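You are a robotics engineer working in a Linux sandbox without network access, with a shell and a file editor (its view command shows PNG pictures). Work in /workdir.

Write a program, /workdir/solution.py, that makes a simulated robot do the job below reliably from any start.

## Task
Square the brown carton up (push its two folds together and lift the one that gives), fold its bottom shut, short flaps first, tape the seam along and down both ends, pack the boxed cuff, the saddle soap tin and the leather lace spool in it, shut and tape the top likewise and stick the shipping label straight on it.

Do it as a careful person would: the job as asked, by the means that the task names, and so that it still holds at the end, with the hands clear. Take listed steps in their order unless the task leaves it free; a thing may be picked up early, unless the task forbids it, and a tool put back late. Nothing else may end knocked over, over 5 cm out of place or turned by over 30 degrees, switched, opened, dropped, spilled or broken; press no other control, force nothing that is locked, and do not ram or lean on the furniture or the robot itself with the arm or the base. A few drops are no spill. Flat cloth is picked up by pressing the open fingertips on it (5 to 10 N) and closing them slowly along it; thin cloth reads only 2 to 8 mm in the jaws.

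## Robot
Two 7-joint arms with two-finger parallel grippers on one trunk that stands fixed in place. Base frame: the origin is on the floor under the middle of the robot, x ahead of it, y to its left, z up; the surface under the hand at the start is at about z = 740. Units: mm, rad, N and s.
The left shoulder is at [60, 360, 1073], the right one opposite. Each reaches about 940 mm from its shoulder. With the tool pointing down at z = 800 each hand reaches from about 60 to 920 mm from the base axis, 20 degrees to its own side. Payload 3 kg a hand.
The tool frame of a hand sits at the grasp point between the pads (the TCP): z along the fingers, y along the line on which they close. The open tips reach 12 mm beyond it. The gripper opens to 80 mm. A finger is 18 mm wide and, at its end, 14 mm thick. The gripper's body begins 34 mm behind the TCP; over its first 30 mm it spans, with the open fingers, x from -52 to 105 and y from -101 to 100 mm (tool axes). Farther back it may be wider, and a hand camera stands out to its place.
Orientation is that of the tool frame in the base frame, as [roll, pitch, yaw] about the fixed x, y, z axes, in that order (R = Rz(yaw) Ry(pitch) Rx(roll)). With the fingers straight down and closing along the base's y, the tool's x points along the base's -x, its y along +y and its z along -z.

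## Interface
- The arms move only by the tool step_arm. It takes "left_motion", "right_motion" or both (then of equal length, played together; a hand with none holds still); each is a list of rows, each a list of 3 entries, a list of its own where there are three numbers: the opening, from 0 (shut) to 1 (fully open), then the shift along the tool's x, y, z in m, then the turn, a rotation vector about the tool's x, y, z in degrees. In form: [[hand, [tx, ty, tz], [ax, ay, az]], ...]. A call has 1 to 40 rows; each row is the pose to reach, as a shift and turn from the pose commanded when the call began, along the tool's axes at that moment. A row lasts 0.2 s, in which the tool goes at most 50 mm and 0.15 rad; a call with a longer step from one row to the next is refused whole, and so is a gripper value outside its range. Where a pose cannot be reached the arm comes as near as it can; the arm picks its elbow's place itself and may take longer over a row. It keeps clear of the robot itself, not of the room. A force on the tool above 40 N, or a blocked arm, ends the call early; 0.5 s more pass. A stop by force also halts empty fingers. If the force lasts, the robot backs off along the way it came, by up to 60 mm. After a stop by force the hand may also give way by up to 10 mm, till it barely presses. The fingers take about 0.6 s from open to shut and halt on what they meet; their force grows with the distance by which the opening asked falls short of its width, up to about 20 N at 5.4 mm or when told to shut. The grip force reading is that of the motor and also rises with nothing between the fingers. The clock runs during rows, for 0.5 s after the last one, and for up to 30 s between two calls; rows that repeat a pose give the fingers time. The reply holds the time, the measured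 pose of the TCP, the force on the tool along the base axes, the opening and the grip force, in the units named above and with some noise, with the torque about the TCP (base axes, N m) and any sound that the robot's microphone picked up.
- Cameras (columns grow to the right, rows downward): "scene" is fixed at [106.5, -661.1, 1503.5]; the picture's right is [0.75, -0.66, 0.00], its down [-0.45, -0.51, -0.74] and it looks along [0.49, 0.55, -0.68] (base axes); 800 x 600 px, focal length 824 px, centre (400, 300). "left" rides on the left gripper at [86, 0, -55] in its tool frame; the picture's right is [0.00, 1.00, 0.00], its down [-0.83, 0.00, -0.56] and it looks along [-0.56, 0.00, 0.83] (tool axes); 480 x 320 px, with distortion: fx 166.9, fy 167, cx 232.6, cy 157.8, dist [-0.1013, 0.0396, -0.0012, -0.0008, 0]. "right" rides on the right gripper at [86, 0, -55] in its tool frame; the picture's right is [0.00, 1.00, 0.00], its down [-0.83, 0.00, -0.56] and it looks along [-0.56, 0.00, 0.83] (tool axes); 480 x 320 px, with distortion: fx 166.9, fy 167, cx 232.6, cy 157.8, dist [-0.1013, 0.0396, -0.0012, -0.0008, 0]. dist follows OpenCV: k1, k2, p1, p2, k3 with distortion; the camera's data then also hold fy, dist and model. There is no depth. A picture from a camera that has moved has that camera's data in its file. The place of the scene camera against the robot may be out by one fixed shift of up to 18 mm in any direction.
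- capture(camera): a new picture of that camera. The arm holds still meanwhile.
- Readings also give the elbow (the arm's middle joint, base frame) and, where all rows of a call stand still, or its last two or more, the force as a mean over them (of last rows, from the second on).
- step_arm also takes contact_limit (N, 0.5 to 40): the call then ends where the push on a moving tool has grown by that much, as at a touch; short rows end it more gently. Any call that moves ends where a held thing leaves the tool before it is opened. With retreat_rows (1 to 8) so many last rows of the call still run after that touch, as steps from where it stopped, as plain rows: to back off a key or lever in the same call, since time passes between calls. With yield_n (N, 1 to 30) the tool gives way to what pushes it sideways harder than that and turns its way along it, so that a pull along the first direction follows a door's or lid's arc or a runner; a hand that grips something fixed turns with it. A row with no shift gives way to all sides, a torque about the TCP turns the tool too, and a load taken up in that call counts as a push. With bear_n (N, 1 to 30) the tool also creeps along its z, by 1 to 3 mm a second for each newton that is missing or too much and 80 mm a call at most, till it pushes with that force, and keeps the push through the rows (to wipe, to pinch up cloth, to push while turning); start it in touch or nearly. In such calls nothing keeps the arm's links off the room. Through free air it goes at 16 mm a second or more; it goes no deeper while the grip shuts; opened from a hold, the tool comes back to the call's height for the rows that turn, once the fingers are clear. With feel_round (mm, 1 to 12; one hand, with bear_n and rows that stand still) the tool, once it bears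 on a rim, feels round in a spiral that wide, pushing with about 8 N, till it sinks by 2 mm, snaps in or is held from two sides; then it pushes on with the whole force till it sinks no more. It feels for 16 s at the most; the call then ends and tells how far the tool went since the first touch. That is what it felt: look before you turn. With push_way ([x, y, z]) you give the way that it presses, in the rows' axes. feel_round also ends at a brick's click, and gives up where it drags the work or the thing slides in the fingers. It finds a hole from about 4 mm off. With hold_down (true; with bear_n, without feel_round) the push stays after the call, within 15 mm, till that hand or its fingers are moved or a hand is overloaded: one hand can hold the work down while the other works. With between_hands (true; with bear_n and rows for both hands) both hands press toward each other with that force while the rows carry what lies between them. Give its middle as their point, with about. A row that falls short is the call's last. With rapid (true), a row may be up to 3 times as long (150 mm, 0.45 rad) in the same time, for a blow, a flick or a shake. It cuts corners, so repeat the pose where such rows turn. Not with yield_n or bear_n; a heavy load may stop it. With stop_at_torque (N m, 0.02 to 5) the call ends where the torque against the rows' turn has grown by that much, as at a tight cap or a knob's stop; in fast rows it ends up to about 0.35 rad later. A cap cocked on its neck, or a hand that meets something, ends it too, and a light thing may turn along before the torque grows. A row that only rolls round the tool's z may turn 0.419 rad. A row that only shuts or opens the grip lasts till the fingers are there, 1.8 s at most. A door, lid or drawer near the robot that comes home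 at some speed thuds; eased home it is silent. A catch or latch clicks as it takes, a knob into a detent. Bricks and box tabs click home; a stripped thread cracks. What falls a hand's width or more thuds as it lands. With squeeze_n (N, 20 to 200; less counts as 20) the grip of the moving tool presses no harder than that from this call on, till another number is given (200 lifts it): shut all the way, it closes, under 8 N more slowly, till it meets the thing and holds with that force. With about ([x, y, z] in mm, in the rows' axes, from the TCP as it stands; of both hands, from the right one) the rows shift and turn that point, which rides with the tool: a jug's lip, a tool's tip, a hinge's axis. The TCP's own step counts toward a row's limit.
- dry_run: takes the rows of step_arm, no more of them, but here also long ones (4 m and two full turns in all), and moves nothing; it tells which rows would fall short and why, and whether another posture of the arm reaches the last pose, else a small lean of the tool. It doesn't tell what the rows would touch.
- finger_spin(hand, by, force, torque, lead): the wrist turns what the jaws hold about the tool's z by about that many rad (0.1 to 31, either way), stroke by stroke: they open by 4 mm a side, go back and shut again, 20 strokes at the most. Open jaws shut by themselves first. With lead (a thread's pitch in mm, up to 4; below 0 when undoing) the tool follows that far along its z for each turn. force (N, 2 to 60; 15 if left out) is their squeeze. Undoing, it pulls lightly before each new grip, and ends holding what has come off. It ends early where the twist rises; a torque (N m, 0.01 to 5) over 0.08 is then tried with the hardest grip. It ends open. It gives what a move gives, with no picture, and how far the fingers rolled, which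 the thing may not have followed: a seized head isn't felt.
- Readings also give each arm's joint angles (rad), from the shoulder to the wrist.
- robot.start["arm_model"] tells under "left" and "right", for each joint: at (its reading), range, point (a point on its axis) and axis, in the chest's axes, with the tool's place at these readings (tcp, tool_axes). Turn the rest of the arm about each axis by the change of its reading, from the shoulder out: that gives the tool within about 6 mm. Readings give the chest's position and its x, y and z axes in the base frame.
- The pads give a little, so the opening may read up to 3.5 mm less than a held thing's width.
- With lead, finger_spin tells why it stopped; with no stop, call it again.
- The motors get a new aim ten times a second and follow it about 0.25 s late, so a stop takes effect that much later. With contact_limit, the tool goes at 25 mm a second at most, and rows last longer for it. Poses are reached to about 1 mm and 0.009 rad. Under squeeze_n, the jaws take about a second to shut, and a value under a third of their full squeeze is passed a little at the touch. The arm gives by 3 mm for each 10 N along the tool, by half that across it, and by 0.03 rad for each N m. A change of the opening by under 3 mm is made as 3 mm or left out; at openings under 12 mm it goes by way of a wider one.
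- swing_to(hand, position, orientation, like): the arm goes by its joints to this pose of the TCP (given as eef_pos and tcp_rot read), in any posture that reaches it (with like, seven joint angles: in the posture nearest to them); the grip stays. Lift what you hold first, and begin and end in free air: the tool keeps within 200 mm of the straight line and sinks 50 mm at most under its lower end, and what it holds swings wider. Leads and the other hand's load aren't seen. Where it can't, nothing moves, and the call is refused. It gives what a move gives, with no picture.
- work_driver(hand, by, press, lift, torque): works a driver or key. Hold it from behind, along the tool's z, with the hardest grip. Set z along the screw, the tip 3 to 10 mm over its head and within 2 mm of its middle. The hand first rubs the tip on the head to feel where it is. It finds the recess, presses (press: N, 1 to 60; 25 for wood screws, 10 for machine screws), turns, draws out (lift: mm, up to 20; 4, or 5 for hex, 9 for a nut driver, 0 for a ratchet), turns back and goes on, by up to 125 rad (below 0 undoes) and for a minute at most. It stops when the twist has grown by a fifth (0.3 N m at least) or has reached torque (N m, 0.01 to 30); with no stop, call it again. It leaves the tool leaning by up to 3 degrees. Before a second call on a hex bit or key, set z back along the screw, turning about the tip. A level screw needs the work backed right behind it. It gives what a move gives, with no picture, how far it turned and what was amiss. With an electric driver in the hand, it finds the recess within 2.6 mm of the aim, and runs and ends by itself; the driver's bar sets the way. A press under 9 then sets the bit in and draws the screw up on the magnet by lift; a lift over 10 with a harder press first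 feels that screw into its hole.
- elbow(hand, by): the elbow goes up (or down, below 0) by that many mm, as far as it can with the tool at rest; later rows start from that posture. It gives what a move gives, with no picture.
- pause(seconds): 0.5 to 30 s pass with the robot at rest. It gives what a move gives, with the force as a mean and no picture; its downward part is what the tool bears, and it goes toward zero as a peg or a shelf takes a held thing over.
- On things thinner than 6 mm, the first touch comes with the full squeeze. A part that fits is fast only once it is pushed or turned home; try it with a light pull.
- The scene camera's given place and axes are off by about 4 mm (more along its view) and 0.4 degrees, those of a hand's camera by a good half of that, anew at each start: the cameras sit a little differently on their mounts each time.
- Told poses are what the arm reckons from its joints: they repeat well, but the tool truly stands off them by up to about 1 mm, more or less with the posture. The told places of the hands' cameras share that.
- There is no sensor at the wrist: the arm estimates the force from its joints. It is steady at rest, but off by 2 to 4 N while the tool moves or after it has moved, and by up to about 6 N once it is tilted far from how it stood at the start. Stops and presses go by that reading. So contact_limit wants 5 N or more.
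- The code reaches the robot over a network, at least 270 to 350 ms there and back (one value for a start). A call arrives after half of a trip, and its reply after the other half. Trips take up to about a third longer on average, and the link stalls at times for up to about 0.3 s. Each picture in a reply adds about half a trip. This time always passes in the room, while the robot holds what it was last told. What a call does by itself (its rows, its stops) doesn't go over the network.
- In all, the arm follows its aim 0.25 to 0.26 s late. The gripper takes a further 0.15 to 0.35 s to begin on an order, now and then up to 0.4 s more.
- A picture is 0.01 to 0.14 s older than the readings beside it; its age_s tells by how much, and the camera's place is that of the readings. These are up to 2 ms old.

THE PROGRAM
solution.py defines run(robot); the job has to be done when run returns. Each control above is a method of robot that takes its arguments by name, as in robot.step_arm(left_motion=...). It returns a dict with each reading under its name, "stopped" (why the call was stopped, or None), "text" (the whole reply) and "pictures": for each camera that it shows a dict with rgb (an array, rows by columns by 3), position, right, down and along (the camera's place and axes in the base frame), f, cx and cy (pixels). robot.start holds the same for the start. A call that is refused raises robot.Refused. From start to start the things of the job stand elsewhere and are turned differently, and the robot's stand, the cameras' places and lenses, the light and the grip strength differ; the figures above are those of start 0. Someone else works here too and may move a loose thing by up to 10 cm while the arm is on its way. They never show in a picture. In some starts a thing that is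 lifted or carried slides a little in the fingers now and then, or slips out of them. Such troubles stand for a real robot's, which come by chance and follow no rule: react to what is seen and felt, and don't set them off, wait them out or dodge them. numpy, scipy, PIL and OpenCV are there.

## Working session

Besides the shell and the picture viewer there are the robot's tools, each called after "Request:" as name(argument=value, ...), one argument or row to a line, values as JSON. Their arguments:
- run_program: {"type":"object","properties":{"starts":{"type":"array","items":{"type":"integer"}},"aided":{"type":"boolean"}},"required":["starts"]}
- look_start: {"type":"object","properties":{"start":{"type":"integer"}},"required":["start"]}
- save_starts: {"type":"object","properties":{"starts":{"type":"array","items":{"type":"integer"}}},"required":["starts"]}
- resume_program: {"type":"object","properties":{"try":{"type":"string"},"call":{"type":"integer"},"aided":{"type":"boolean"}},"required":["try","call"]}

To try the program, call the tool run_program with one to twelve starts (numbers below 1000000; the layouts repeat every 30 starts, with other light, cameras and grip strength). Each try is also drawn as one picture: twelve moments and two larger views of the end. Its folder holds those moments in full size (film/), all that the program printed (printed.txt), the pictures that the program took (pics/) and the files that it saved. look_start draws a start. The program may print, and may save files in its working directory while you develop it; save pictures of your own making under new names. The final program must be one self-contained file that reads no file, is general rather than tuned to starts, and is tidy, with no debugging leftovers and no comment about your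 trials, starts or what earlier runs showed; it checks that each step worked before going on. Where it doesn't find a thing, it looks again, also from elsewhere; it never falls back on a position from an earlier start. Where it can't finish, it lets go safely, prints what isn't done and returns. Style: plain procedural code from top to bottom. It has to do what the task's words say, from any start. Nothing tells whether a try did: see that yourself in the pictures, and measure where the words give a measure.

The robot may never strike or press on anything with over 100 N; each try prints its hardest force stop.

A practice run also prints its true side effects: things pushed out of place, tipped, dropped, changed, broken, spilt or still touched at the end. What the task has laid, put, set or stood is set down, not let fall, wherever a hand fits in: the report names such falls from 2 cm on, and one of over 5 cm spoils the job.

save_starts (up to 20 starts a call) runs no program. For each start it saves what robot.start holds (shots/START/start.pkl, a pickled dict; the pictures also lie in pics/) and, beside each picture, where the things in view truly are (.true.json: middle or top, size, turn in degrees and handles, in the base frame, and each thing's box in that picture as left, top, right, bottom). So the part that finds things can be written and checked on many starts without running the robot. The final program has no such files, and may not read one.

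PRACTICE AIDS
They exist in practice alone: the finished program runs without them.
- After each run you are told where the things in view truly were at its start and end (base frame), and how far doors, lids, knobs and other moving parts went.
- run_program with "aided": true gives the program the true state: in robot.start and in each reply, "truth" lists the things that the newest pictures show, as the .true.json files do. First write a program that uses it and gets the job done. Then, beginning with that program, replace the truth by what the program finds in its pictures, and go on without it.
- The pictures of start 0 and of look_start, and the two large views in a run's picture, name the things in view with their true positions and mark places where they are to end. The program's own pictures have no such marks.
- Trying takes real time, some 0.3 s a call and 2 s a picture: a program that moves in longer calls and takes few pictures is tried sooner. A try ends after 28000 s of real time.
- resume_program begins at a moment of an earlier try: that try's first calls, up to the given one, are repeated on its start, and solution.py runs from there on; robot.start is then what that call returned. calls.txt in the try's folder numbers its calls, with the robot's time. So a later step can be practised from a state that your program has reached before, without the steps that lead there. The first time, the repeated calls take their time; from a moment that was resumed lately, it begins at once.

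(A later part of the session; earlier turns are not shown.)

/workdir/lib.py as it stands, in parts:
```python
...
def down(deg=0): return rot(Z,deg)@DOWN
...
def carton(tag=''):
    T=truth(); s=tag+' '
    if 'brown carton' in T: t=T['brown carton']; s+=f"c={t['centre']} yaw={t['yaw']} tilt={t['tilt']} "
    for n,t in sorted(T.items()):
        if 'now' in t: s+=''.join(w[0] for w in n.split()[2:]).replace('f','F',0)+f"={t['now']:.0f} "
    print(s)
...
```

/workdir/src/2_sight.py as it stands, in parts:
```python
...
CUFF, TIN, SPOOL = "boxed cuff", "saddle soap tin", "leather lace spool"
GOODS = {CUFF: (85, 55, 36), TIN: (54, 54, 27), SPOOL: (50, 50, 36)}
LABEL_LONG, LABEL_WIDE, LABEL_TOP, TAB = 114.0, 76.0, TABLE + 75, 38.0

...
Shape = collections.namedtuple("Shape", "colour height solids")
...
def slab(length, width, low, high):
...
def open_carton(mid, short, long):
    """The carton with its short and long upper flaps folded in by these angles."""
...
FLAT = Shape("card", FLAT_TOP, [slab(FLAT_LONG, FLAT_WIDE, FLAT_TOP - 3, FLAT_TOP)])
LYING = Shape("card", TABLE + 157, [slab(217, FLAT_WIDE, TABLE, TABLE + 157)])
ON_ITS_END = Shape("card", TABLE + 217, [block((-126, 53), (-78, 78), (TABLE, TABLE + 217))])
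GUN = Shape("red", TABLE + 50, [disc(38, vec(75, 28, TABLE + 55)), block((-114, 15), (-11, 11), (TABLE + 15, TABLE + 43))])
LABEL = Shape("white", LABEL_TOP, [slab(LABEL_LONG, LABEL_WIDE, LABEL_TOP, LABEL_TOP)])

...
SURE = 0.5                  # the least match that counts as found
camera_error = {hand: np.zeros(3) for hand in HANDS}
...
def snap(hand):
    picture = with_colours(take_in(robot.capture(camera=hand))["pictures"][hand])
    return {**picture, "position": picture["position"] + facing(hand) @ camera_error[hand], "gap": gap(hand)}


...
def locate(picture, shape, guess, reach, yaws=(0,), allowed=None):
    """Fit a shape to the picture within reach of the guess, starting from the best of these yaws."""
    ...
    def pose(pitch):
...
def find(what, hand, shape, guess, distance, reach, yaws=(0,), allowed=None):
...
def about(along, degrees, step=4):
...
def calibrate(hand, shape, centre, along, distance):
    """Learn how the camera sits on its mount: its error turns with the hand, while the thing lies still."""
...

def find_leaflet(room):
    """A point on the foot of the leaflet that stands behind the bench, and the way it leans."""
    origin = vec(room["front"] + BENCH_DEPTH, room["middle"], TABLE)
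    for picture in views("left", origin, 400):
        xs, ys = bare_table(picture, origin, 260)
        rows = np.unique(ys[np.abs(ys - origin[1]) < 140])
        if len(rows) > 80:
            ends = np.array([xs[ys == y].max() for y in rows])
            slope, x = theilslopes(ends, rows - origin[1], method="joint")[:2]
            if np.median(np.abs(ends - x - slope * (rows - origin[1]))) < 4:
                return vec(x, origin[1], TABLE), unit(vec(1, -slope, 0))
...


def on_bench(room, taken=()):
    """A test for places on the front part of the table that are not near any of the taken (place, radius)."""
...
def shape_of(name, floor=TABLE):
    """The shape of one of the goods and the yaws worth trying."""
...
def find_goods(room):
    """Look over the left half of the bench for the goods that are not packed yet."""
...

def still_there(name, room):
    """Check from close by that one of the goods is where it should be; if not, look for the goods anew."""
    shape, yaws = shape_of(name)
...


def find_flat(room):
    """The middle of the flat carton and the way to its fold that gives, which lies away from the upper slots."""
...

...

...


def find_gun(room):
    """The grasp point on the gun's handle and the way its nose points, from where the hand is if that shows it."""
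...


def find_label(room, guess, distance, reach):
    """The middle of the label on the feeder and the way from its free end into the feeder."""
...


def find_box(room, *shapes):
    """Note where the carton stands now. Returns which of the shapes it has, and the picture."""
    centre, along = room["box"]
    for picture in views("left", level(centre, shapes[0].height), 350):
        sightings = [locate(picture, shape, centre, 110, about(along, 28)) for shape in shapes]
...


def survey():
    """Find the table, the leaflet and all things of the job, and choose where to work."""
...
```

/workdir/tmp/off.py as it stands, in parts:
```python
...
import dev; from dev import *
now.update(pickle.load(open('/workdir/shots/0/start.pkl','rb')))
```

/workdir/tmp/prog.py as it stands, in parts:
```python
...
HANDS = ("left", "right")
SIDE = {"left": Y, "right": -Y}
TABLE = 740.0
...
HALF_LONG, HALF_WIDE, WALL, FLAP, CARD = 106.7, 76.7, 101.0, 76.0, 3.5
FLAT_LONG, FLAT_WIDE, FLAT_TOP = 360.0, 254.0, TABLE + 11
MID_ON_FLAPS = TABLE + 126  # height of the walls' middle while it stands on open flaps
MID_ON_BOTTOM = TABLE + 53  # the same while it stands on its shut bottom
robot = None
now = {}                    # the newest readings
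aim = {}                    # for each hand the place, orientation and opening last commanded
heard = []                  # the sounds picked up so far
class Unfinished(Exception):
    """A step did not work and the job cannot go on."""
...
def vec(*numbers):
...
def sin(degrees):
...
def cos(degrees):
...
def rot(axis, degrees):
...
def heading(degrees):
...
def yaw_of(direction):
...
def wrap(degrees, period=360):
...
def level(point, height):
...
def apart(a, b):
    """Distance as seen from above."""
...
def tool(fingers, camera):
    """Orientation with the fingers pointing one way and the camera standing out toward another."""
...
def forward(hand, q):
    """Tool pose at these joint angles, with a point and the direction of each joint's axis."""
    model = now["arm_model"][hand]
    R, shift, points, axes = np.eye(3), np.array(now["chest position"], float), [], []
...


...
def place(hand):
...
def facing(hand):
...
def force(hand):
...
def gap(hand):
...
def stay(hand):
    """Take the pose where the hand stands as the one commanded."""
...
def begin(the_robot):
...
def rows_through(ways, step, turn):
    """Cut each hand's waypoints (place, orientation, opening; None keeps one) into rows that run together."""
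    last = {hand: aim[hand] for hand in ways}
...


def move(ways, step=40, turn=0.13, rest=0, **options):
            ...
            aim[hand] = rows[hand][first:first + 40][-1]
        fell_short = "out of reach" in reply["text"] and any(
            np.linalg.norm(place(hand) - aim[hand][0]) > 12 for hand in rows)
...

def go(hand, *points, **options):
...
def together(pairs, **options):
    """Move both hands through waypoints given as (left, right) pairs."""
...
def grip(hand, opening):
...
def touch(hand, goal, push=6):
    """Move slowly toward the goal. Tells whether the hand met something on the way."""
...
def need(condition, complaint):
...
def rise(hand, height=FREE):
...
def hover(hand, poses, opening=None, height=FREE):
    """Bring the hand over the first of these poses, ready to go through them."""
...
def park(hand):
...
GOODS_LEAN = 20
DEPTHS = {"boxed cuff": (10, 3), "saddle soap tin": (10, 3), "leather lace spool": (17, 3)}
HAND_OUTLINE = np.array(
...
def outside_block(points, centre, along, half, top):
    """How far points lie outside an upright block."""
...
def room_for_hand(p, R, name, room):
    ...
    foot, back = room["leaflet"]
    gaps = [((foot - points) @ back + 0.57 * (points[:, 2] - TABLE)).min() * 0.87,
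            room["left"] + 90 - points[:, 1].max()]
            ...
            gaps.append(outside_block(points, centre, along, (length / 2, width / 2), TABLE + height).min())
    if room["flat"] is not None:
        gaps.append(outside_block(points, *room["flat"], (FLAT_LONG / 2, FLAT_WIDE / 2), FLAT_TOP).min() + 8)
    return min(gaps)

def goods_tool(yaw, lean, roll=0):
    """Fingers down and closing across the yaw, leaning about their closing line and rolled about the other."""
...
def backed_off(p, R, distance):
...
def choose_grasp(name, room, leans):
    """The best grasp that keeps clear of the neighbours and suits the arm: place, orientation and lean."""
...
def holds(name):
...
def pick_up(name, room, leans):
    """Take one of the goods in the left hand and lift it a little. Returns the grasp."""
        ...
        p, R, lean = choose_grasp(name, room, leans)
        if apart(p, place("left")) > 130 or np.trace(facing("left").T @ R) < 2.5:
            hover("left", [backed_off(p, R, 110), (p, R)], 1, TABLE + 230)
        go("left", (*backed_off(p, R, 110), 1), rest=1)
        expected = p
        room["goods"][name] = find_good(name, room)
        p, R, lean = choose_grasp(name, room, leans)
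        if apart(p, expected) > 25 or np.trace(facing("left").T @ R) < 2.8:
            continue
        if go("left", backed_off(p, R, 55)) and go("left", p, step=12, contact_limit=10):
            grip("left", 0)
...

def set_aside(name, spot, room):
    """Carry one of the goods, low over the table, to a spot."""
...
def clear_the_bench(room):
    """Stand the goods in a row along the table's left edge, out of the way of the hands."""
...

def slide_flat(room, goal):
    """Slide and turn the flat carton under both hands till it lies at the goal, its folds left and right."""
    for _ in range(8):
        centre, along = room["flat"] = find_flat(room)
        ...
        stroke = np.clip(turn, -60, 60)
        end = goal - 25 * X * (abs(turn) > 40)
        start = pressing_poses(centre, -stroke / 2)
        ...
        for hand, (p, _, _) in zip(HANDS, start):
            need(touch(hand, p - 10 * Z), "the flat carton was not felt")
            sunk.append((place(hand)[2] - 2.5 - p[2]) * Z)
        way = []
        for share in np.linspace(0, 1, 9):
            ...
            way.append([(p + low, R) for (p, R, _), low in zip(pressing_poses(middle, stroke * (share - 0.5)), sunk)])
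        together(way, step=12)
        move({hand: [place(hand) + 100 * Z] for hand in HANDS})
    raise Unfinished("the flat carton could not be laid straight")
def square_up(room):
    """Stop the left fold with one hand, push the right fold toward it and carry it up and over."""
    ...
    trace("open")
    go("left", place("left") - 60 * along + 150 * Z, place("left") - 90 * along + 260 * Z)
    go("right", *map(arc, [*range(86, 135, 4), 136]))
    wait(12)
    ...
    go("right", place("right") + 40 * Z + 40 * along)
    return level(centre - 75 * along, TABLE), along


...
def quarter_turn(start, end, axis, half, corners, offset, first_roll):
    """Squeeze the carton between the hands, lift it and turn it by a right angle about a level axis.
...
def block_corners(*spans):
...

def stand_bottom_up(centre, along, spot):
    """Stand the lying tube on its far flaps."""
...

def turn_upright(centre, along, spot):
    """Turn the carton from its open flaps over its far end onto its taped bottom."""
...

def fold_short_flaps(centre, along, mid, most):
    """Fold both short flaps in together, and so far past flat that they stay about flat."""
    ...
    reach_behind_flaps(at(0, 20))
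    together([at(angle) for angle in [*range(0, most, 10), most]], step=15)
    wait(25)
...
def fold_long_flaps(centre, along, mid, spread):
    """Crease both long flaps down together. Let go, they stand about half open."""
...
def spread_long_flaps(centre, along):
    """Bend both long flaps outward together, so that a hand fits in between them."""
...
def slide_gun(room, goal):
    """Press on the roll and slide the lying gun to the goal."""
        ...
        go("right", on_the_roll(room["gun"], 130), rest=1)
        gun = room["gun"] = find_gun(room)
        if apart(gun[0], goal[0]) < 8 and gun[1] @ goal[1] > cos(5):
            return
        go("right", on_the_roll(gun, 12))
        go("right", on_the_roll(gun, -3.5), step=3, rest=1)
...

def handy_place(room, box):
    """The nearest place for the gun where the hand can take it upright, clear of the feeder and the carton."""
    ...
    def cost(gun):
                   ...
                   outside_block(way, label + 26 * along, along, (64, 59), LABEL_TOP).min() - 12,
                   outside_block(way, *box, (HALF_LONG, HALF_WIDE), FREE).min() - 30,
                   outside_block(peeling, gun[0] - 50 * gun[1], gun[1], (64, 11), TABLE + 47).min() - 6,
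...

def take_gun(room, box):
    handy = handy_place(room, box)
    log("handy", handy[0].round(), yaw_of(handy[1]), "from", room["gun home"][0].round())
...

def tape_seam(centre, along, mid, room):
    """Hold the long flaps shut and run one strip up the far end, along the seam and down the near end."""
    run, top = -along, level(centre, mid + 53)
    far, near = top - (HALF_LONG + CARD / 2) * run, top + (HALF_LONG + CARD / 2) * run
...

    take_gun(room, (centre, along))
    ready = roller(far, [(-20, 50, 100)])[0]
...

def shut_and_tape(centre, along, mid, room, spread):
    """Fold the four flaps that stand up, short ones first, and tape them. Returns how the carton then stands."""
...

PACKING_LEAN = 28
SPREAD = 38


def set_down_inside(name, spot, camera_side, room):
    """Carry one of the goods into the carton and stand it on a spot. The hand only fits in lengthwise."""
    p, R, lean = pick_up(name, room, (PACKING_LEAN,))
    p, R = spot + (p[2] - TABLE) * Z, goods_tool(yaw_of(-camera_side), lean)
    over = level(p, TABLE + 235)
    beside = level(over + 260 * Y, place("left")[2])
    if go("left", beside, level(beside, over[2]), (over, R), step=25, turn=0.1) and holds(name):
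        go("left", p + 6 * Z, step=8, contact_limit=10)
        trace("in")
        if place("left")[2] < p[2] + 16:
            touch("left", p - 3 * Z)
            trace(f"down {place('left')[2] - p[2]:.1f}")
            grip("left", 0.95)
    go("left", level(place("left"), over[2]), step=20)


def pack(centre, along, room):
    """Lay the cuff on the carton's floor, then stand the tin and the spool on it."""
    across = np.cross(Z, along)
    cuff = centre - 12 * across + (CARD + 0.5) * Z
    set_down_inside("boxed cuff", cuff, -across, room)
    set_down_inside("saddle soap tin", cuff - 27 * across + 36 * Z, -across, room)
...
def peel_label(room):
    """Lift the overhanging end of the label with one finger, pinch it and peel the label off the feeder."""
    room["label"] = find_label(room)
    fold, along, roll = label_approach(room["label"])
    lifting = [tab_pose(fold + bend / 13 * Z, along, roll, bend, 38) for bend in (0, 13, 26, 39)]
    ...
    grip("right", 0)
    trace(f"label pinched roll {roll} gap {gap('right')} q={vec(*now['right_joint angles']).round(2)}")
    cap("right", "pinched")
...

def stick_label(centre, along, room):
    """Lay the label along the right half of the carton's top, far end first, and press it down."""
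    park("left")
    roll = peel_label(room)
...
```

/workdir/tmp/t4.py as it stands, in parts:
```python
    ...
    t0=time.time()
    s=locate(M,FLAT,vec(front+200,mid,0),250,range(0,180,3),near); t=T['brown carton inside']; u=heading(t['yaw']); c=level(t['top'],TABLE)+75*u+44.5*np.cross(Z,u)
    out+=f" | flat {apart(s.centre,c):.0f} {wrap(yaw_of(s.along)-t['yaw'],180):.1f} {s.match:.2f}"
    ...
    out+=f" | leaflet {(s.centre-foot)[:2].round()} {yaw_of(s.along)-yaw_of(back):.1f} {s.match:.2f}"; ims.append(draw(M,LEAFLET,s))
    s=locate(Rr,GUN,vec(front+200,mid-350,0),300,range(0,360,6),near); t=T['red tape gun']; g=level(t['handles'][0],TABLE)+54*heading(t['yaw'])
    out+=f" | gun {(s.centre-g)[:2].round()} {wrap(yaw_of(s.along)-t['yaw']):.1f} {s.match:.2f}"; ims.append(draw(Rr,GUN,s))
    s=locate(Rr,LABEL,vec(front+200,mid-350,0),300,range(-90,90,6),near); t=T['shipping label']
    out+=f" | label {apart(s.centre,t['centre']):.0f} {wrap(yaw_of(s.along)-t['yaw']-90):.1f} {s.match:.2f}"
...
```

View /workdir/tmp/a.png

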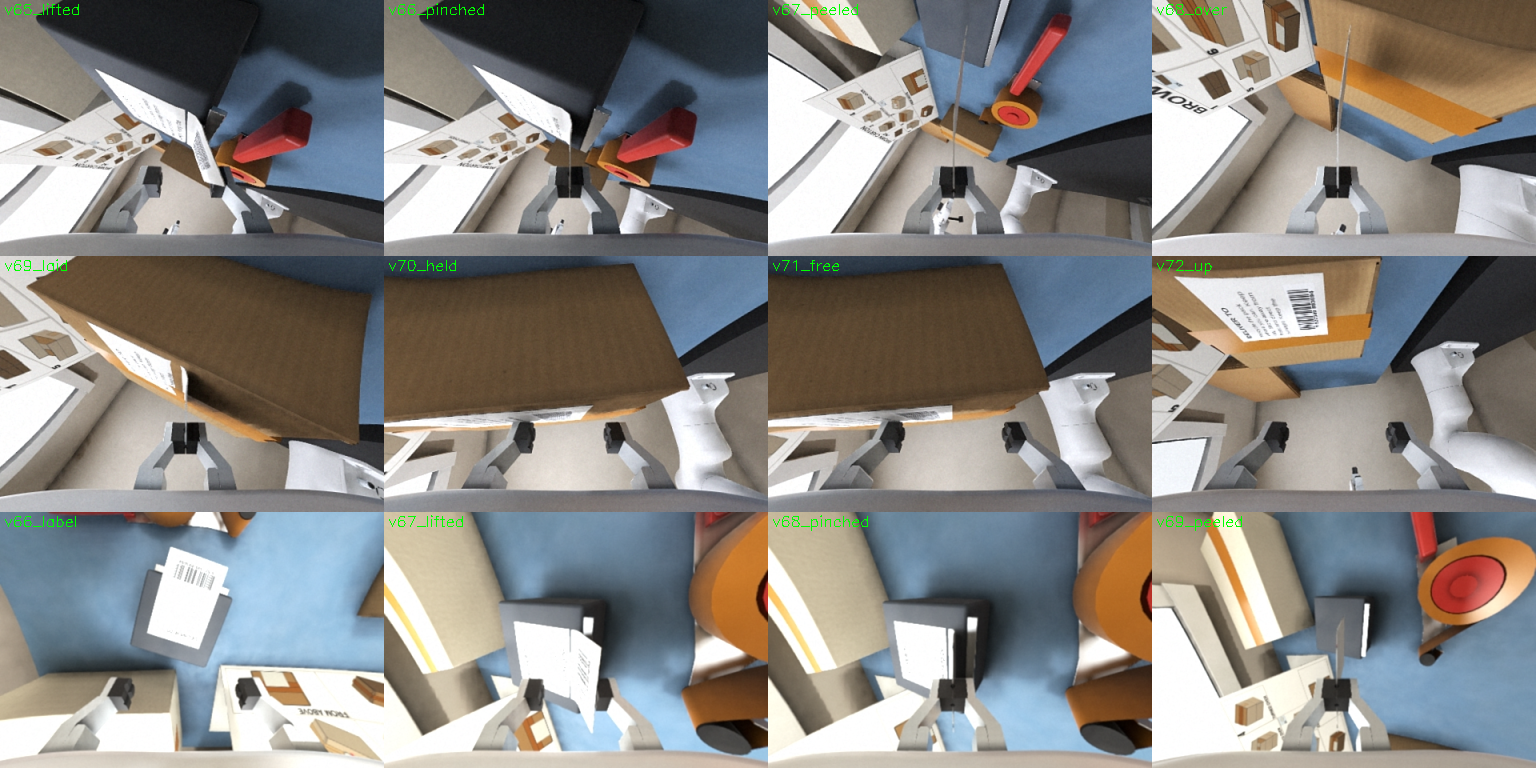

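```bash
cd /workdir && cp -r src tmp/src_aided && cp dev.py tmp/dev_aided.py && python3 - <<'E'
s=open('src/3_job.py').read()
def swap(name,new):
    global s
    i=s.index(f'def {name}('); j=s.find('\n\n\n',i); j=len(s) if j<0 else j
    s=s[:i]+new.strip('\n')+s[j:]
def rep(a,b):
    global s
    assert a in s,a
    s=s.replace(a,b)
rep('''DEPTHS = {"boxed cuff": (10, 3), "saddle soap tin": (10, 3), "leather lace spool": (17, 3)}''',
'''DEPTHS = {CUFF: (10, 3), TIN: (10, 3), SPOOL: (17, 3)}  # grasp heights under the top; the spool is best held by its core''')
rep('''    if room["flat"] is not None:
        gaps.append(outside_block(points, *room["flat"], (FLAT_LONG / 2, FLAT_WIDE / 2), FLAT_TOP).min() + 8)
''','''    if room["box"]:
        gaps.append(outside_block(points, *room["box"], (HALF_LONG + 5, HALF_WIDE + 50), TABLE + 180).min())
    else:
        gaps.append(outside_block(points, *room["flat"], (FLAT_LONG / 2, FLAT_WIDE / 2), FLAT_TOP).min() + 8)
''')
rep("0.57 * (points[:, 2] - TABLE)).min() * 0.87,","0.72 * (points[:, 2] - TABLE)).min() * 0.81 + 10,")
rep('''        expected = p
        room["goods"][name] = find_good(name, room)
        p, R, lean = choose_grasp(name, room, leans)
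        if apart(p, expected) > 25 or np.trace(facing("left").T @ R) < 2.8:
            continue
''','''        if not still_there(name, room):
            continue
        p, R, lean = choose_grasp(name, room, leans)
        if np.trace(facing("left").T @ R) < 2.8:
            continue
''')
rep('''        if apart(p, place("left")) > 130 or np.trace(facing("left").T @ R) < 2.5:''','''        if np.linalg.norm(p - place("left")) > 160 or np.trace(facing("left").T @ R) < 2.5:''')
swap('set_aside','''
def put_down(p, R):
    """Lower what the left hand holds till it stands, let go and back off."""
    go("left", (p + 12 * Z, R))
    touch("left", p - 3 * Z)
    grip("left", 1)
    go("left", backed_off(p, R, 110), rest=1)


def set_aside(name, spot, room):
    """Carry one of the goods, low over the table, to a spot."""
    for _ in range(4):
        p, R, lean = pick_up(name, room, (GOODS_LEAN, 0, -GOODS_LEAN))
        p, R = level(spot, p[2]), goods_tool(0, lean)
        go("left", (p + 42 * Z, R), step=25, turn=0.1)
        if not holds(name):
            find_goods(room)
            continue
        put_down(p, R)
        room["goods"][name] = (level(spot, TABLE), X)
        if still_there(name, room):
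            return
    raise Unfinished(f"the {name} could not be set aside")
''')
rep('''def slide_flat(room, goal):
    """Slide and turn the flat carton under both hands till it lies at the goal, its folds left and right."""
''','''def before_leaflet(room, y, distance):
    """The place at this y that lies that far in front of the leaflet's foot, or as near to it as suits the arms."""
    foot, back = room["leaflet"]
    return vec(np.clip(foot[0] - (y - foot[1]) * back[1] / back[0] - distance, 430, 490), y, TABLE)


def slide_flat(room):
    """Slide and turn the flat carton under both hands till it lies clear of everything, its folds left and right."""
    gun, nose = room["gun"]
    goal = before_leaflet(room, max(room["middle"] + 80, (gun + 195 * nose)[1] + 310, room["label"][0][1] + 390), 200)
''')
rep("end = goal - 25 * X * (abs(turn) > 40)","end = goal - np.interp(abs(turn), (15, 55), (0, 50)) * X")
rep('''            need(touch(hand, p - 10 * Z), "the flat carton was not felt")
            sunk.append((place(hand)[2] - 2.5 - p[2]) * Z)
''','''            touch(hand, p - 10 * Z)
            sunk.append((place(hand)[2] - 2.5 - p[2]) * Z)
''')
rep('''        together(way, step=12)
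''','''        log("sunk", sunk[0][2].round(1), sunk[1][2].round(1))
        if min(low[2] for low in sunk) > -9:
            together(way, step=12)
            room["flat"] = (end, rot(Z, stroke) @ along)
''')
rep('''    go("left", place("left") - 60 * along + 150 * Z, place("left") - 90 * along + 260 * Z)
''','''    go("left", place("left") - 20 * along + 40 * Z, place("left") - 60 * along + 70 * X + 150 * Z,
       (place("left") - 100 * along + 80 * X + 260 * Z, upright))
''')
rep('''    return level(centre - 75 * along, TABLE), along
''','''    room["box"] = (centre - 75 * along, along)
''')
swap('stand_bottom_up','''
def stand_bottom_up(room):
    """Stand the lying tube on its far flaps."""
    for _ in range(5):
        if find_box(room, LYING, STANDING)[0] is STANDING:
            return
        centre, along = room["box"]
        ahead = np.cross(Z, along)
        corners = block_corners((-126 * ahead, 126 * ahead), (-79 * Z, 79 * Z))
        quarter_turn(centre, room["spot"], -along, HALF_LONG + CARD / 2, corners, 25 * Z, -38)
        room["box"] = (room["spot"], along)
    raise Unfinished("the carton could not be stood on end")
''')
swap('turn_upright','''
def turn_upright(room):
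    """Turn the carton from its open flaps over its far end onto its taped bottom."""
    for before, after in ((BOTTOM_UP, ON_ITS_END), (ON_ITS_END, UPRIGHT)):
        for _ in range(5):
            if find_box(room, before, after)[0] is after:
                break
            centre, along = room["box"]
            axis, half = np.cross(Z, along), HALF_WIDE + CARD / 2
            if before is BOTTOM_UP:
                corners = block_corners((-109 * along, 109 * along), (-126 * Z, 53 * Z))
                quarter_turn(centre, room["spot"] + 30 * X, axis, half, corners, 0 * Z, -50)
            else:
                corners = block_corners((-126 * along, 53 * along), (-109 * Z, 109 * Z))
                quarter_turn(centre, room["spot"], axis, half, corners, 35 * Z - 15 * along, -76)
        else:
            raise Unfinished("the carton could not be turned upright")
''')
swap('swivel','''
def swivel(room, mid, short, spread, goal_along):
    """Pinch the far or the left long flap, which leans out by `spread`, and turn the carton on its spot."""
    for _ in range(4):
        centre, along = room["box"]
        out, goal_out = (np.cross(Z, v) * np.sign(np.cross(Z, v) @ (X + Y)) for v in (along, goal_along))
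        turn = wrap(yaw_of(goal_out) - yaw_of(out))
        if abs(turn) < 6 and apart(centre, room["spot"]) < 20:
            room["box"] = (centre, along * np.sign(along @ goal_along))
            return
        up = Z * cos(spread) + out * sin(spread)
        reach, R = HALF_WIDE * out + WALL / 2 * Z + 50 * up, tool(-up, np.cross(Z, out))
        lift = 12 * (mid == MID_ON_FLAPS)
        way = [(level(centre + (room["spot"] - centre) * share, mid) + rot(Z, turn * share) @ reach,
                rot(Z, turn * share) @ R) for share in np.linspace(0, 1, 7)]
        hover("left", [backed_off(*way[0], 55), *way[::3]], 0.6)
        go("left", backed_off(*way[0], 55))
        if go("left", way[0][0], step=12, contact_limit=8):
            grip("left", 0)
            if 1 < gap("left") < 7:
                go("left", *[(p + lift * Z, R) for p, R in way], way[-1], step=20, turn=0.1)
                room["box"] = (room["spot"], rot(Z, turn) @ along)
            grip("left", 0.6)
        go("left", backed_off(place("left"), facing("left"), 70))
        find_box(room, open_carton(mid, short, -spread))
    raise Unfinished("the carton could not be turned on the spot")
''')
rep("def fold_short_flaps(centre, along, mid, most):","def fold_short_flaps(centre, along, mid):")
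rep("[*range(0, most, 10), most]","[*range(0, 157, 10), 157]")
rep('''        gun = room["gun"] = find_gun(room)
        if apart(gun[0], goal[0]) < 8 and gun[1] @ goal[1] > cos(5):
            return
''','''        expected, gun = room["gun"], find_gun(room)
        room["gun"] = gun
        if apart(gun[0], goal[0]) < 8 and gun[1] @ goal[1] > cos(5):
            return
        if apart(gun[0], expected[0]) > 30:
            continue
''')
rep("def handy_place(room, box):","def handy_place(room):")
rep("outside_block(way, *box, (HALF","outside_block(way, *room[\"box\"], (HALF")
rep('''def take_gun(room, box):
    handy = handy_place(room, box)''','''def take_gun(room):
    handy = handy_place(room)''')
rep('''def tape_seam(centre, along, mid, room):
    """Hold the long flaps shut and run one strip up the far end, along the seam and down the near end."""
''','''def tape_seam(room, mid):
    """Hold the long flaps shut and run one strip up the far end, along the seam and down the near end."""
    centre, along = room["box"]
''')
rep("take_gun(room, (centre, along))","take_gun(room)")
swap('shut_and_tape','''
def shut_and_tape(room, mid, spread):
    """Fold the four flaps that stand up, the short ones first, and tape them."""
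    def state_is(wanted, otherwise):
        shapes = [open_carton(mid, *angles) for angles in (wanted, otherwise)]
        return find_box(room, *shapes)[0] is shapes[0]

    swivel(room, mid, 0, spread, Y)
    need(any(fold_short_flaps(*room["box"], mid) or state_is((92, -spread), (0, -spread)) for _ in range(2)),
         "the short flaps would not stay in")
    swivel(room, mid, 92, spread, X)
    need(any(fold_long_flaps(*room["box"], mid, spread) or state_is((92, 46), (92, -spread)) for _ in range(2)),
         "the long flaps would not fold")
    heard.clear()
    tape_seam(room, mid)
    log("sounds", " ".join(heard).count("rip"), " ".join(heard).count("snap"))
    state_is((90, 90), (92, 46))
''')
swap('set_down_inside','''
def set_down_inside(name, spot, camera_side, room):
    """Carry one of the goods into the carton and stand it on a spot. The hand only fits in lengthwise."""
    from_p, from_R, lean = pick_up(name, room, (PACKING_LEAN,))
    p, R = spot + (from_p[2] - TABLE) * Z, goods_tool(yaw_of(-camera_side), lean)
    over = level(p, TABLE + 235)
    beside = level(over + 260 * Y, place("left")[2])
    if not (go("left", beside, level(beside, over[2]), (over, R), step=25, turn=0.1) and holds(name)):
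        return
    go("left", p + 6 * Z, step=8, contact_limit=10)
    trace("in")
    arrived = place("left")[2] < p[2] + 16
    if arrived:
        touch("left", p - 3 * Z)
        trace(f"down {place('left')[2] - p[2]:.1f}")
        grip("left", 0.95)
    go("left", level(place("left"), over[2]), step=20)
    if not arrived and holds(name):
        go("left", (level(beside, over[2]), from_R), beside, from_p + 42 * Z, step=25, turn=0.1)
        put_down(from_p, from_R)
''')
swap('pack','''
def pack(room):
    """Lay the cuff on the carton's floor, then stand the tin and the spool on it."""
    floor, seen_inside = TABLE + CARD + 0.5, []
    park("right")
    need(find_box(room, SPREAD_OPEN, UPRIGHT)[0] is SPREAD_OPEN, "the long flaps would not stay spread")
    for name, offset, side, height in ((CUFF, -12, -1, floor), (TIN, -39, -1, floor + 36), (SPOOL, 17, 1, floor + 36)):
        for _ in range(4):
            centre, along = room["box"]
            across = np.cross(Z, along)
            set_down_inside(name, level(centre + offset * across, height), side * across, room)
            shape, yaws = shape_of(name, height)
            sighting = locate(find_box(room, SPREAD_OPEN)[1], shape, centre, 75, yaws, on_bench(room, seen_inside))
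            log("inside", name, sighting.centre.round(), round(sighting.match, 2))
            if sighting.match > SURE:
                break
            find_goods(room)
        else:
            raise Unfinished(f"the {name} could not be packed")
        del room["goods"][name]
        if name != CUFF:
            seen_inside.append((sighting.centre, 35))
''')
rep('''PACKING_LEAN = 28
SPREAD = 38
''','''PACKING_LEAN = 28
''')
rep('''    room["label"] = find_label(room)
''','''    room["label"] = find_label(room, room["label"][0], 190, 30)
''')
rep('''def stick_label(centre, along, room):
    """Lay the label along the right half of the carton's top, far end first, and press it down."""
''','''def stick_label(room):
    """Lay the label along the right half of the carton's top, far end first, and press it down."""
    centre, along = room["box"]
''')
import re
s=re.sub(r'    cap\("right", "(over|laid|held|free|up)"\); log\(label_now\(\)\)\n','',s)
s=re.sub(r'; cap\("right", "\w+"\); log\(label_now\(\)\)','',s)
s=re.sub(r'    cap\("right", "peeled"\).*\n','    trace(f"peeled gap {gap(\'right\')}")\n',s)
s=re.sub(r'    cap\("right", "(lifted|pinched)"\)\n','',s)
s=s.rstrip('\n')+'''
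    top = MID_ON_BOTTOM + 52
    sighting = locate(find_box(room, SHUT)[1], Shape("white", top, [slab(LABEL_LONG, LABEL_WIDE, top, top)]),
                      middle, 40, about(along, 20))
    log("label on box", (sighting.centre - middle)[:2].round(), round(yaw_of(sighting.along) - yaw_of(room["box"][1]), 1), round(sighting.match, 2))
    need(sighting.match > SURE, "the label is not on the carton")


# ---------------------------------------------------------------- the job

def let_go():
    """Set down whatever a hand still holds and lift both hands clear."""
    for hand in HANDS:
        stay(hand)
        if aim[hand][2] == 0 and gap(hand) > 10:
            touch(hand, level(place(hand), TABLE + 15))
        grip(hand, 1)
        rise(hand)


def run(the_robot):
    begin(the_robot)
    to_do = ["square the carton up", "shut and tape its bottom", "pack it", "shut and tape its top", "label it"]
    try:
        room = survey()
        room["spot"] = before_leaflet(room, max(room["middle"] + 70, 70, room["label"][0][1] + 420), 200)
        clear_the_bench(room)
        slide_flat(room)
        calibrate("left", FLAT, *room["flat"], 440)
        slide_flat(room)
        square_up(room)
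        stand_bottom_up(room)
        to_do.pop(0)

        shut_and_tape(room, MID_ON_FLAPS, 0)
        slide_gun(room, room["gun home"])
        to_do.pop(0)

        turn_upright(room)
        spread_long_flaps(*room["box"])
        pack(room)
        to_do.pop(0)

        shut_and_tape(room, MID_ON_BOTTOM, SPREAD)
        to_do.pop(0)

        stick_label(room)
        to_do[0] = "put the tape gun back"
        slide_gun(room, room["gun home"])
        for hand in HANDS:
            park(hand)
        print("The carton is packed, taped and labelled.")
    except (Unfinished, robot.Refused) as trouble:
        let_go()
        print(f"Stopped because {trouble}. Not done: {'; '.join(to_do)}.")
'''
open('src/3_job.py','w').write(s)
s=open('src/2_sight.py').read()
rep('''ON_ITS_END = Shape''','''STANDING, BOTTOM_UP = open_carton(MID_ON_FLAPS, 0, 0), open_carton(MID_ON_FLAPS, 90, 90)
UPRIGHT, SHUT = open_carton(MID_ON_BOTTOM, 0, 0), open_carton(MID_ON_BOTTOM, 90, 90)
SPREAD_OPEN = open_carton(MID_ON_BOTTOM, 0, -SPREAD)
ON_ITS_END = Shape''')
rep("LABEL_LONG, LABEL_WIDE, LABEL_TOP","SPREAD = 38                 # how far the long top flaps stay leaning out while the carton is packed\nLABEL_LONG, LABEL_WIDE, LABEL_TOP, ")
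s=s.replace("LABEL_TOP, , TAB","LABEL_TOP, TAB").replace("slab(SPREAD = 38                 # how far the long top flaps stay leaning out while the carton is packed\nLABEL_LONG, LABEL_WIDE, LABEL_TOP, , LABEL_TOP)","slab(LABEL_LONG, LABEL_WIDE, LABEL_TOP, LABEL_TOP)")
rep("level(centre, shapes[0].height), 350)","level(centre, max(shape.height for shape in shapes)), 310)")
open('src/2_sight.py','w').write(s)
E
grep -n "SPREAD\|LABEL = " src/2_sight.py; grep -n "cap(\|label_now" src/*.py
cat > dev.py <<'E'
import sys,pickle,json,numpy as np,glob,types
P=types.ModuleType('P')
src=''.join(open(f).read() for f in sorted(glob.glob('/workdir/src/*.py')))
open('prog.py','w').write(src)
exec(compile(src,'prog.py','exec'),P.__dict__)
globals().update({k:v for k,v in P.__dict__.items() if not k.startswith('__') and k!='run'})
T={}; TT={}; ROOM={}
def log(*a,**k): print(f"[{now.get('t',0):.0f}]",*a,file=open("log.txt","a"))
P.log=log
def truth(): return {t['name']:t for t in now.get('truth') or []}
def parts():
    return ' '.join(''.join(w[0] for w in n.split()[2:])+f"={t['now']:.0f}" for n,t in sorted(truth().items()) if 'now' in t)
def trace(tag='',hands=HANDS):
    s=f"{tag}:"
    for h in hands: s+=f" {h[0].upper()} e={(place(h)-aim[h][0]).round().astype(int).tolist()} F={force(h).round().astype(int).tolist()} g={gap(h)}"
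    s+=' '+' '.join(x.split('heard')[1].strip(': ')[:30] for x in NEW); NEW.clear()
    log(s)
NEW=[]; P.trace=trace
def where(n=3):
    f=sys._getframe(1); st=[]
    while f and len(st)<n:
        if f.f_code.co_filename=='prog.py' and f.f_code.co_name not in('move','go','together','<genexpr>','views','snap','look','find','hover','swing'): st.append(f'{f.f_code.co_name}:{f.f_lineno}')
        f=f.f_back
    return st
_take=P.take_in; LAST=[None]
def take_in(r):
    _take(r); NEW.extend(l for l in r['text'].splitlines() if 'heard' in l)
    if r.get('pictures'): T.update(truth())
    bad=[l for l in r['text'].split('\n') if 'out of reach' in l]
    if (r['stopped'] and 'as much as was asked' not in r['stopped']) or bad:
        m=f"!! {where(2)} {str(r['stopped'])[:90]} {[b[-90:] for b in bad]}"; log(m); print(f"[{r['t']:.0f}]",m)
    for h in HANDS:
        q=now[h+'_joint angles']; e=now[h+'_elbow']; wall=730-SIDE[h][1]*(e[1]-ROOM.get('middle',0))
        if (q[3]>2.84 or wall<150) and LAST[0]!=(h,where(1)): LAST[0]=(h,where(1)); log('cramped',h,where(2),np.round(q,1),f'wall {wall:.0f}')
    return r
P.take_in=take_in
NP=[0]
def keep(pic,c,name):
    name=f'v{NP[0]:02d}_{name}'.replace(' ','_'); NP[0]+=1
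    cv2.imwrite(name+'.png',np.asarray(pic['rgb'])[:,:,::-1])
    d={k:(np.asarray(v).tolist()) for k,v in pic.items() if k not in('rgb','colours')}; d['truth']=now.get('truth'); d['tcp']=[place(c).tolist(),facing(c).tolist()] if c!='scene' else None
    json.dump(d,open(name+'.json','w')); return pic
def cap(c,name): return keep(take_in(P.robot.capture(camera=c))['pictures'][c],c,name)
P.cap=cap
_snap=P.snap
P.snap=lambda h: keep(_snap(h),h,where(1)[0].split(':')[0] if where(1) else 'x')
def true_pose(kind,along):
    t=truth()
    if kind in GOODS and kind in t: return vec(*t[kind]['centre']),t[kind]['yaw'] if kind==CUFF else None
    if kind=='flat' and 'brown carton inside' in t:
        t=t['brown carton inside']; u=heading(t['yaw']); return level(t['top'],TABLE)+75*u+44.5*np.cross(Z,u),t['yaw']
    if kind=='gun' and 'red tape gun' in t and 'handles' in t['red tape gun']: t=t['red tape gun']; return level(t['handles'][0],TABLE)+54*heading(t['yaw']),t['yaw']
    if kind=='label' and 'shipping label' in t: t=t['shipping label']; return vec(*t['centre']),t['yaw']+90
    if kind=='box':
        W={k:vec(*t[f'brown carton {k} wall']['centre']) for k in('left','right','back') if f'brown carton {k} wall' in t}
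        if 'brown carton' in t: W['front']=vec(*t['brown carton']['centre'])
        for a,b in(('left','right'),('front','back')):
            if a in W and b in W:
                d=W[a]-W[b]; return (W[a]+W[b])/2,(yaw_of(d*np.sign(d@along)) if a=='left' and abs(d[2])<50 else None)
def report(kind,pose,extra=''):
    t=true_pose(kind,pose[1]); s=f"see {kind} {pose[0][:2].round()} {yaw_of(pose[1]):.1f}"
    if t: s+=f" err {(pose[0]-t[0])[:2].round(1)}"+(f" {wrap(yaw_of(pose[1])-t[1],180 if kind==CUFF else 360):.1f}" if t[1] is not None else '')+(' ##' if apart(pose[0],t[0])>7 else '')
    log(s,extra)
def wrapf(name,after):
    f=getattr(P,name)
    def g(*a,**k):
        r=f(*a,**k); after(r,*a); return r
    setattr(P,name,g); globals()[name]=g
wrapf('find_flat',lambda r,room:report('flat',r)); wrapf('find_gun',lambda r,room:report('gun',r)); wrapf('find_label',lambda r,*a:report('label',r))
wrapf('still_there',lambda r,n,room:report(n,room['goods'][n],'' if r else 'NOT THERE'))
wrapf('find_box',lambda r,room,*a:(report('box',room['box'],parts()),save(room)))
wrapf('find_leaflet',lambda r,room:(ROOM.update(room),log('table',round(room['front']),round(room['left']),'leaflet',r[0].round(),yaw_of(r[1]).round(),[T[k].get(j) for k in T if 'leaflet' in k for j in('centre','yaw')])))
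wrapf('survey',lambda r:save(r))
def save(room): pickle.dump((room,dict(camera_error)),open(f"room{now['t']:04.0f}.pkl",'wb'))
def load(run,t):
    fs=[f for f in sorted(glob.glob(f'/workdir/runs/{run}/room*.pkl')) if int(f[-8:-4])<=t+1]
    room,e=pickle.load(open(fs[-1],'rb')); camera_error.update(e); ROOM.update(room); return room
def start(robot,gl=None,gr=None):
    P.begin(robot); T.update(truth())
    if 'arm_model' not in now: now['arm_model']=pickle.load(open('/workdir/shots/0/start.pkl','rb'))['arm_model']
    for h,g in zip(HANDS,(gl,gr)):
        if g is not None: aim[h]=(*aim[h][:2],g)
E
cat > solution.py <<'E'
import sys; sys.path.insert(0,'/workdir'); import dev; from dev import *
def run(robot):
    P.run(robot)
E
cd tmp && python3 -c "from off import *" && python3 -m pyflakes prog.py 2>/dev/null | grep -v "log\|trace"
```

```text
6:SPREAD = 38                 # how far the long top flaps stay leaning out while the carton is packed
44:SPREAD_OPEN = open_carton(MID_ON_BOTTOM, 0, -SPREAD)
47:LABEL = Shape("white", LABEL_TOP, [slab(LABEL_LONG, LABEL_WIDE, LABEL_TOP, LABEL_TOP)])
src/3_job.py:514:    cap("right", "gun held")
```

Request:
run_program(
  starts=[36,31],
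  aided=true,
)

```text
start 36: the program ran to its end; ended at 1263 s after 562 calls; force stops 0; side effects: none; picture: runs/084_start36/film.png
truly, at the start (base frame, mm): brown carton middle [400.0, -5.0, 742.0], turned -90.0 degrees; boxed cuff middle [530.0, 195.0, 758.0], turned -54.0 degrees; brown carton inside top [355.0, -5.0, 818.0], turned -90.0 degrees; saddle soap tin middle [503.0, 327.0, 753.0], turned 15.0 degrees; leather lace spool middle [398.0, 284.0, 758.0], turned -162.0 degrees; shipping label middle [510.0, -465.0, 815.0], turned -90.0 degrees; carton leaflet middle [769.0, -115.0, 873.0], turned -90.0 degrees; brown carton back top flap middle [489.0, -155.0, 751.0], turned to 0.0 degrees (shut 90.0, open 0.0); brown carton right top flap middle [485.0, -185.0, 744.0], turned to -0.0 degrees (shut 90.0, open 0.0); brown carton left top flap middle [485.0, 25.0, 748.0], turned to 0.0 degrees (shut 90.0, open 0.0); label feeder middle [536.0, -465.0, 777.0], turned -90.0 degrees; brown carton left wall middle [400.0, 25.0, 748.0], turned to 2.0 degrees (shut 90.0, open 0.0); card bundle middle [740.0, 325.0, 761.0], turned -90.0 degrees; brown carton front top flap middle [489.0, -5.0, 742.0], turned to 0.0 degrees (shut 90.0, open 0.0); brown carton back wall middle [400.0, -155.0, 751.0], turned to 178.0 degrees (shut 90.0, open 0.0); brown carton right wall middle [400.0, -185.0, 744.0], turned to 2.0 degrees (shut 90.0, open 0.0)
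truly, at the end (base frame, mm): brown carton middle [471.0, -7.0, 792.0], turned 179.0 degrees; shipping label middle [470.0, 37.0, 845.0], turned -91.0 degrees; label feeder middle [536.0, -465.0, 777.0], turned -90.0 degrees; brown carton back top flap middle [466.0, 109.0, 843.0], turned to 90.2 degrees (shut 90.0, open 0.0); brown carton back wall middle [467.0, 147.0, 792.0], turned to 92.5 degrees (shut 90.0, open 0.0); brown carton right top flap middle [400.0, 72.0, 837.0], turned to 93.3 degrees (shut 90.0, open 0.0); red tape gun middle [471.0, -107.0, 767.0], turned -153.0 degrees; brown carton left top flap middle [537.0, 67.0, 839.0], turned to 90.3 degrees (shut 90.0, open 0.0); brown carton right wall middle [362.0, 72.0, 792.0], turned to 87.5 degrees (shut 90.0, open 0.0); brown carton front top flap middle [471.0, 31.0, 843.0], turned to 90.3 degrees (shut 90.0, open 0.0)
truly, parts that move: brown carton back top flap turns from 90 (shut) to 0 (open) degrees: 0 at the start, -66.1 to 90.4 on the way, 90.2 at the end; brown carton right top flap turns from 90 (shut) to 0 (open) degrees: -0 at the start, -1.5 to 154 on the way, 93.3 at the end; brown carton left top flap turns from 90 (shut) to 0 (open) degrees: 0 at the start, 0 to 149 on the way, 90.3 at the end; brown carton left wall turns from 90 (shut) to 0 (open) degrees: 2 at the start, 2 to 135 on the way, 87.5 at the end; brown carton front top flap turns from 90 (shut) to 0 (open) degrees: 0 at the start, -66.4 to 90.4 on the way, 90.3 at the end; brown carton back wall turns from 90 (shut) to 0 (open) degrees: 178 at the start, 45 to 178 on the way, 92.5 at the end; brown carton right wall turns from 90 (shut) to 0 (open) degrees: 2 at the start, 2 to 135 on the way, 87.5 at the end; brown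 carton right bottom flap turns from 90 (shut) to 0 (open) degrees: -0 at the start, -0 to 150.5 on the way, 89.7 at the end
[1101] !! ['put_gun_back:1133', 'tape_seam:1197'] None ['row 5 (row 5: joint 5, 6 at its end (1 is at the shoulder); short by 6.0 mm and 0.035 rad)']
[1103] !! ['touch:234', 'put_gun_back:1134'] None [': row 8 (row 8: joint 5, 6 at its end (1 is at the shoulder); short by 4.0 mm and 0.0 rad)']
[1107] !! ['put_gun_back:1136', 'tape_seam:1197'] None [' row 1 (row 1: joint 5, 6 at its end (1 is at the shoulder); short by 32.0 mm and 0.0 rad)']
[1108] !! ['rise:249', 'park:275'] None [' row 1 (row 1: joint 5, 6 at its end (1 is at the shoulder); short by 17.0 mm and 0.0 rad)']
Stopped because the tape gun was not found. Not done: put the tape gun back.

start 31: the program ran to its end; ended at 1333 s after 590 calls; force stops 0; side effects: none; picture: runs/084_start31/film.png
truly, at the start (base frame, mm): boxed cuff middle [368.0, 339.0, 758.0], turned 144.0 degrees; brown carton inside top [423.0, 141.0, 818.0], turned -116.0 degrees; saddle soap tin middle [610.0, 279.0, 753.0], turned -47.0 degrees; leather lace spool middle [496.0, 427.0, 758.0], turned 37.0 degrees; shipping label middle [515.0, -341.0, 815.0], turned -81.0 degrees; brown carton back wall middle [399.0, -14.0, 751.0], turned to 178.0 degrees (shut 90.0, open 0.0); brown carton right wall middle [386.0, -41.0, 744.0], turned to 2.0 degrees (shut 90.0, open 0.0); brown carton back top flap middle [479.0, -52.0, 751.0], turned to 0.0 degrees (shut 90.0, open 0.0); brown carton right top flap middle [463.0, -77.0, 744.0], turned to -0.0 degrees (shut 90.0, open 0.0); brown carton back bottom flap middle [319.0, 25.0, 751.0], turned to 0.0 degrees (shut 90.0, open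 0.0); brown carton right bottom flap middle [309.0, -4.0, 744.0], turned to -0.0 degrees (shut 90.0, open 0.0); brown carton left bottom flap middle [400.0, 185.0, 748.0], turned to 0.0 degrees (shut 90.0, open 0.0); brown carton left wall middle [476.0, 149.0, 748.0], turned to 2.0 degrees (shut 90.0, open 0.0); brown carton front top flap middle [544.0, 83.0, 742.0], turned to 0.0 degrees (shut 90.0, open 0.0); brown carton front bottom flap middle [383.0, 160.0, 742.0], turned to 0.0 degrees (shut 90.0, open 0.0); red tape gun middle [380.0, -329.0, 769.0], turned 93.0 degrees
truly, at the end (base frame, mm): brown carton middle [500.0, 38.0, 792.0], turned -179.0 degrees; shipping label middle [494.0, 82.0, 845.0], turned -89.0 degrees; red tape gun middle [385.0, -326.0, 769.0], turned 92.0 degrees; brown carton back top flap middle [490.0, 154.0, 843.0], turned to 90.2 degrees (shut 90.0, open 0.0); label feeder middle [540.0, -337.0, 777.0], turned -81.0 degrees; brown carton back wall middle [489.0, 192.0, 792.0], turned to 92.5 degrees (shut 90.0, open 0.0); brown carton right top flap middle [426.0, 115.0, 837.0], turned to 93.2 degrees (shut 90.0, open 0.0); brown carton left top flap middle [563.0, 115.0, 839.0], turned to 90.5 degrees (shut 90.0, open 0.0); brown carton right wall middle [388.0, 113.0, 792.0], turned to 87.5 degrees (shut 90.0, open 0.0); brown carton front top flap middle [499.0, 77.0, 843.0], turned to 90.3 degrees (shut 90.0, open 0.0)
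truly, parts that move: brown carton back wall turns from 90 (shut) to 0 (open) degrees: 178 at the start, 45 to 178 on the way, 92.5 at the end; brown carton right wall turns from 90 (shut) to 0 (open) degrees: 2 at the start, 2 to 135 on the way, 87.5 at the end; brown carton back top flap turns from 90 (shut) to 0 (open) degrees: 0 at the start, -67.1 to 90.4 on the way, 90.2 at the end; brown carton right top flap turns from 90 (shut) to 0 (open) degrees: -0 at the start, -0.7 to 153.7 on the way, 93.2 at the end; brown carton back bottom flap turns from 90 (shut) to 0 (open) degrees: 0 at the start, -0.4 to 90.4 on the way, 90 at the end; brown carton right bottom flap turns from 90 (shut) to 0 (open) degrees: -0 at the start, -0 to 150.9 on the way, 89.7 at the end; brown carton left bottom flap turns from 90 (shut) to 0 (open) degrees: 0 at the start, 0 to 154.3 on the way, 90.5 at the end; brown carton left wall turns from 90 (shut) to 0 (open) degrees: 2 at the start, 2 to 135 on the way, 87.5 at the end
[142] !! ['set_aside:755', 'clear_the_bench:770'] stopped in row 11 (left hand): the held thing left the tool; the commanded pose is now the []
The carton is packed, taped and labelled.
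```

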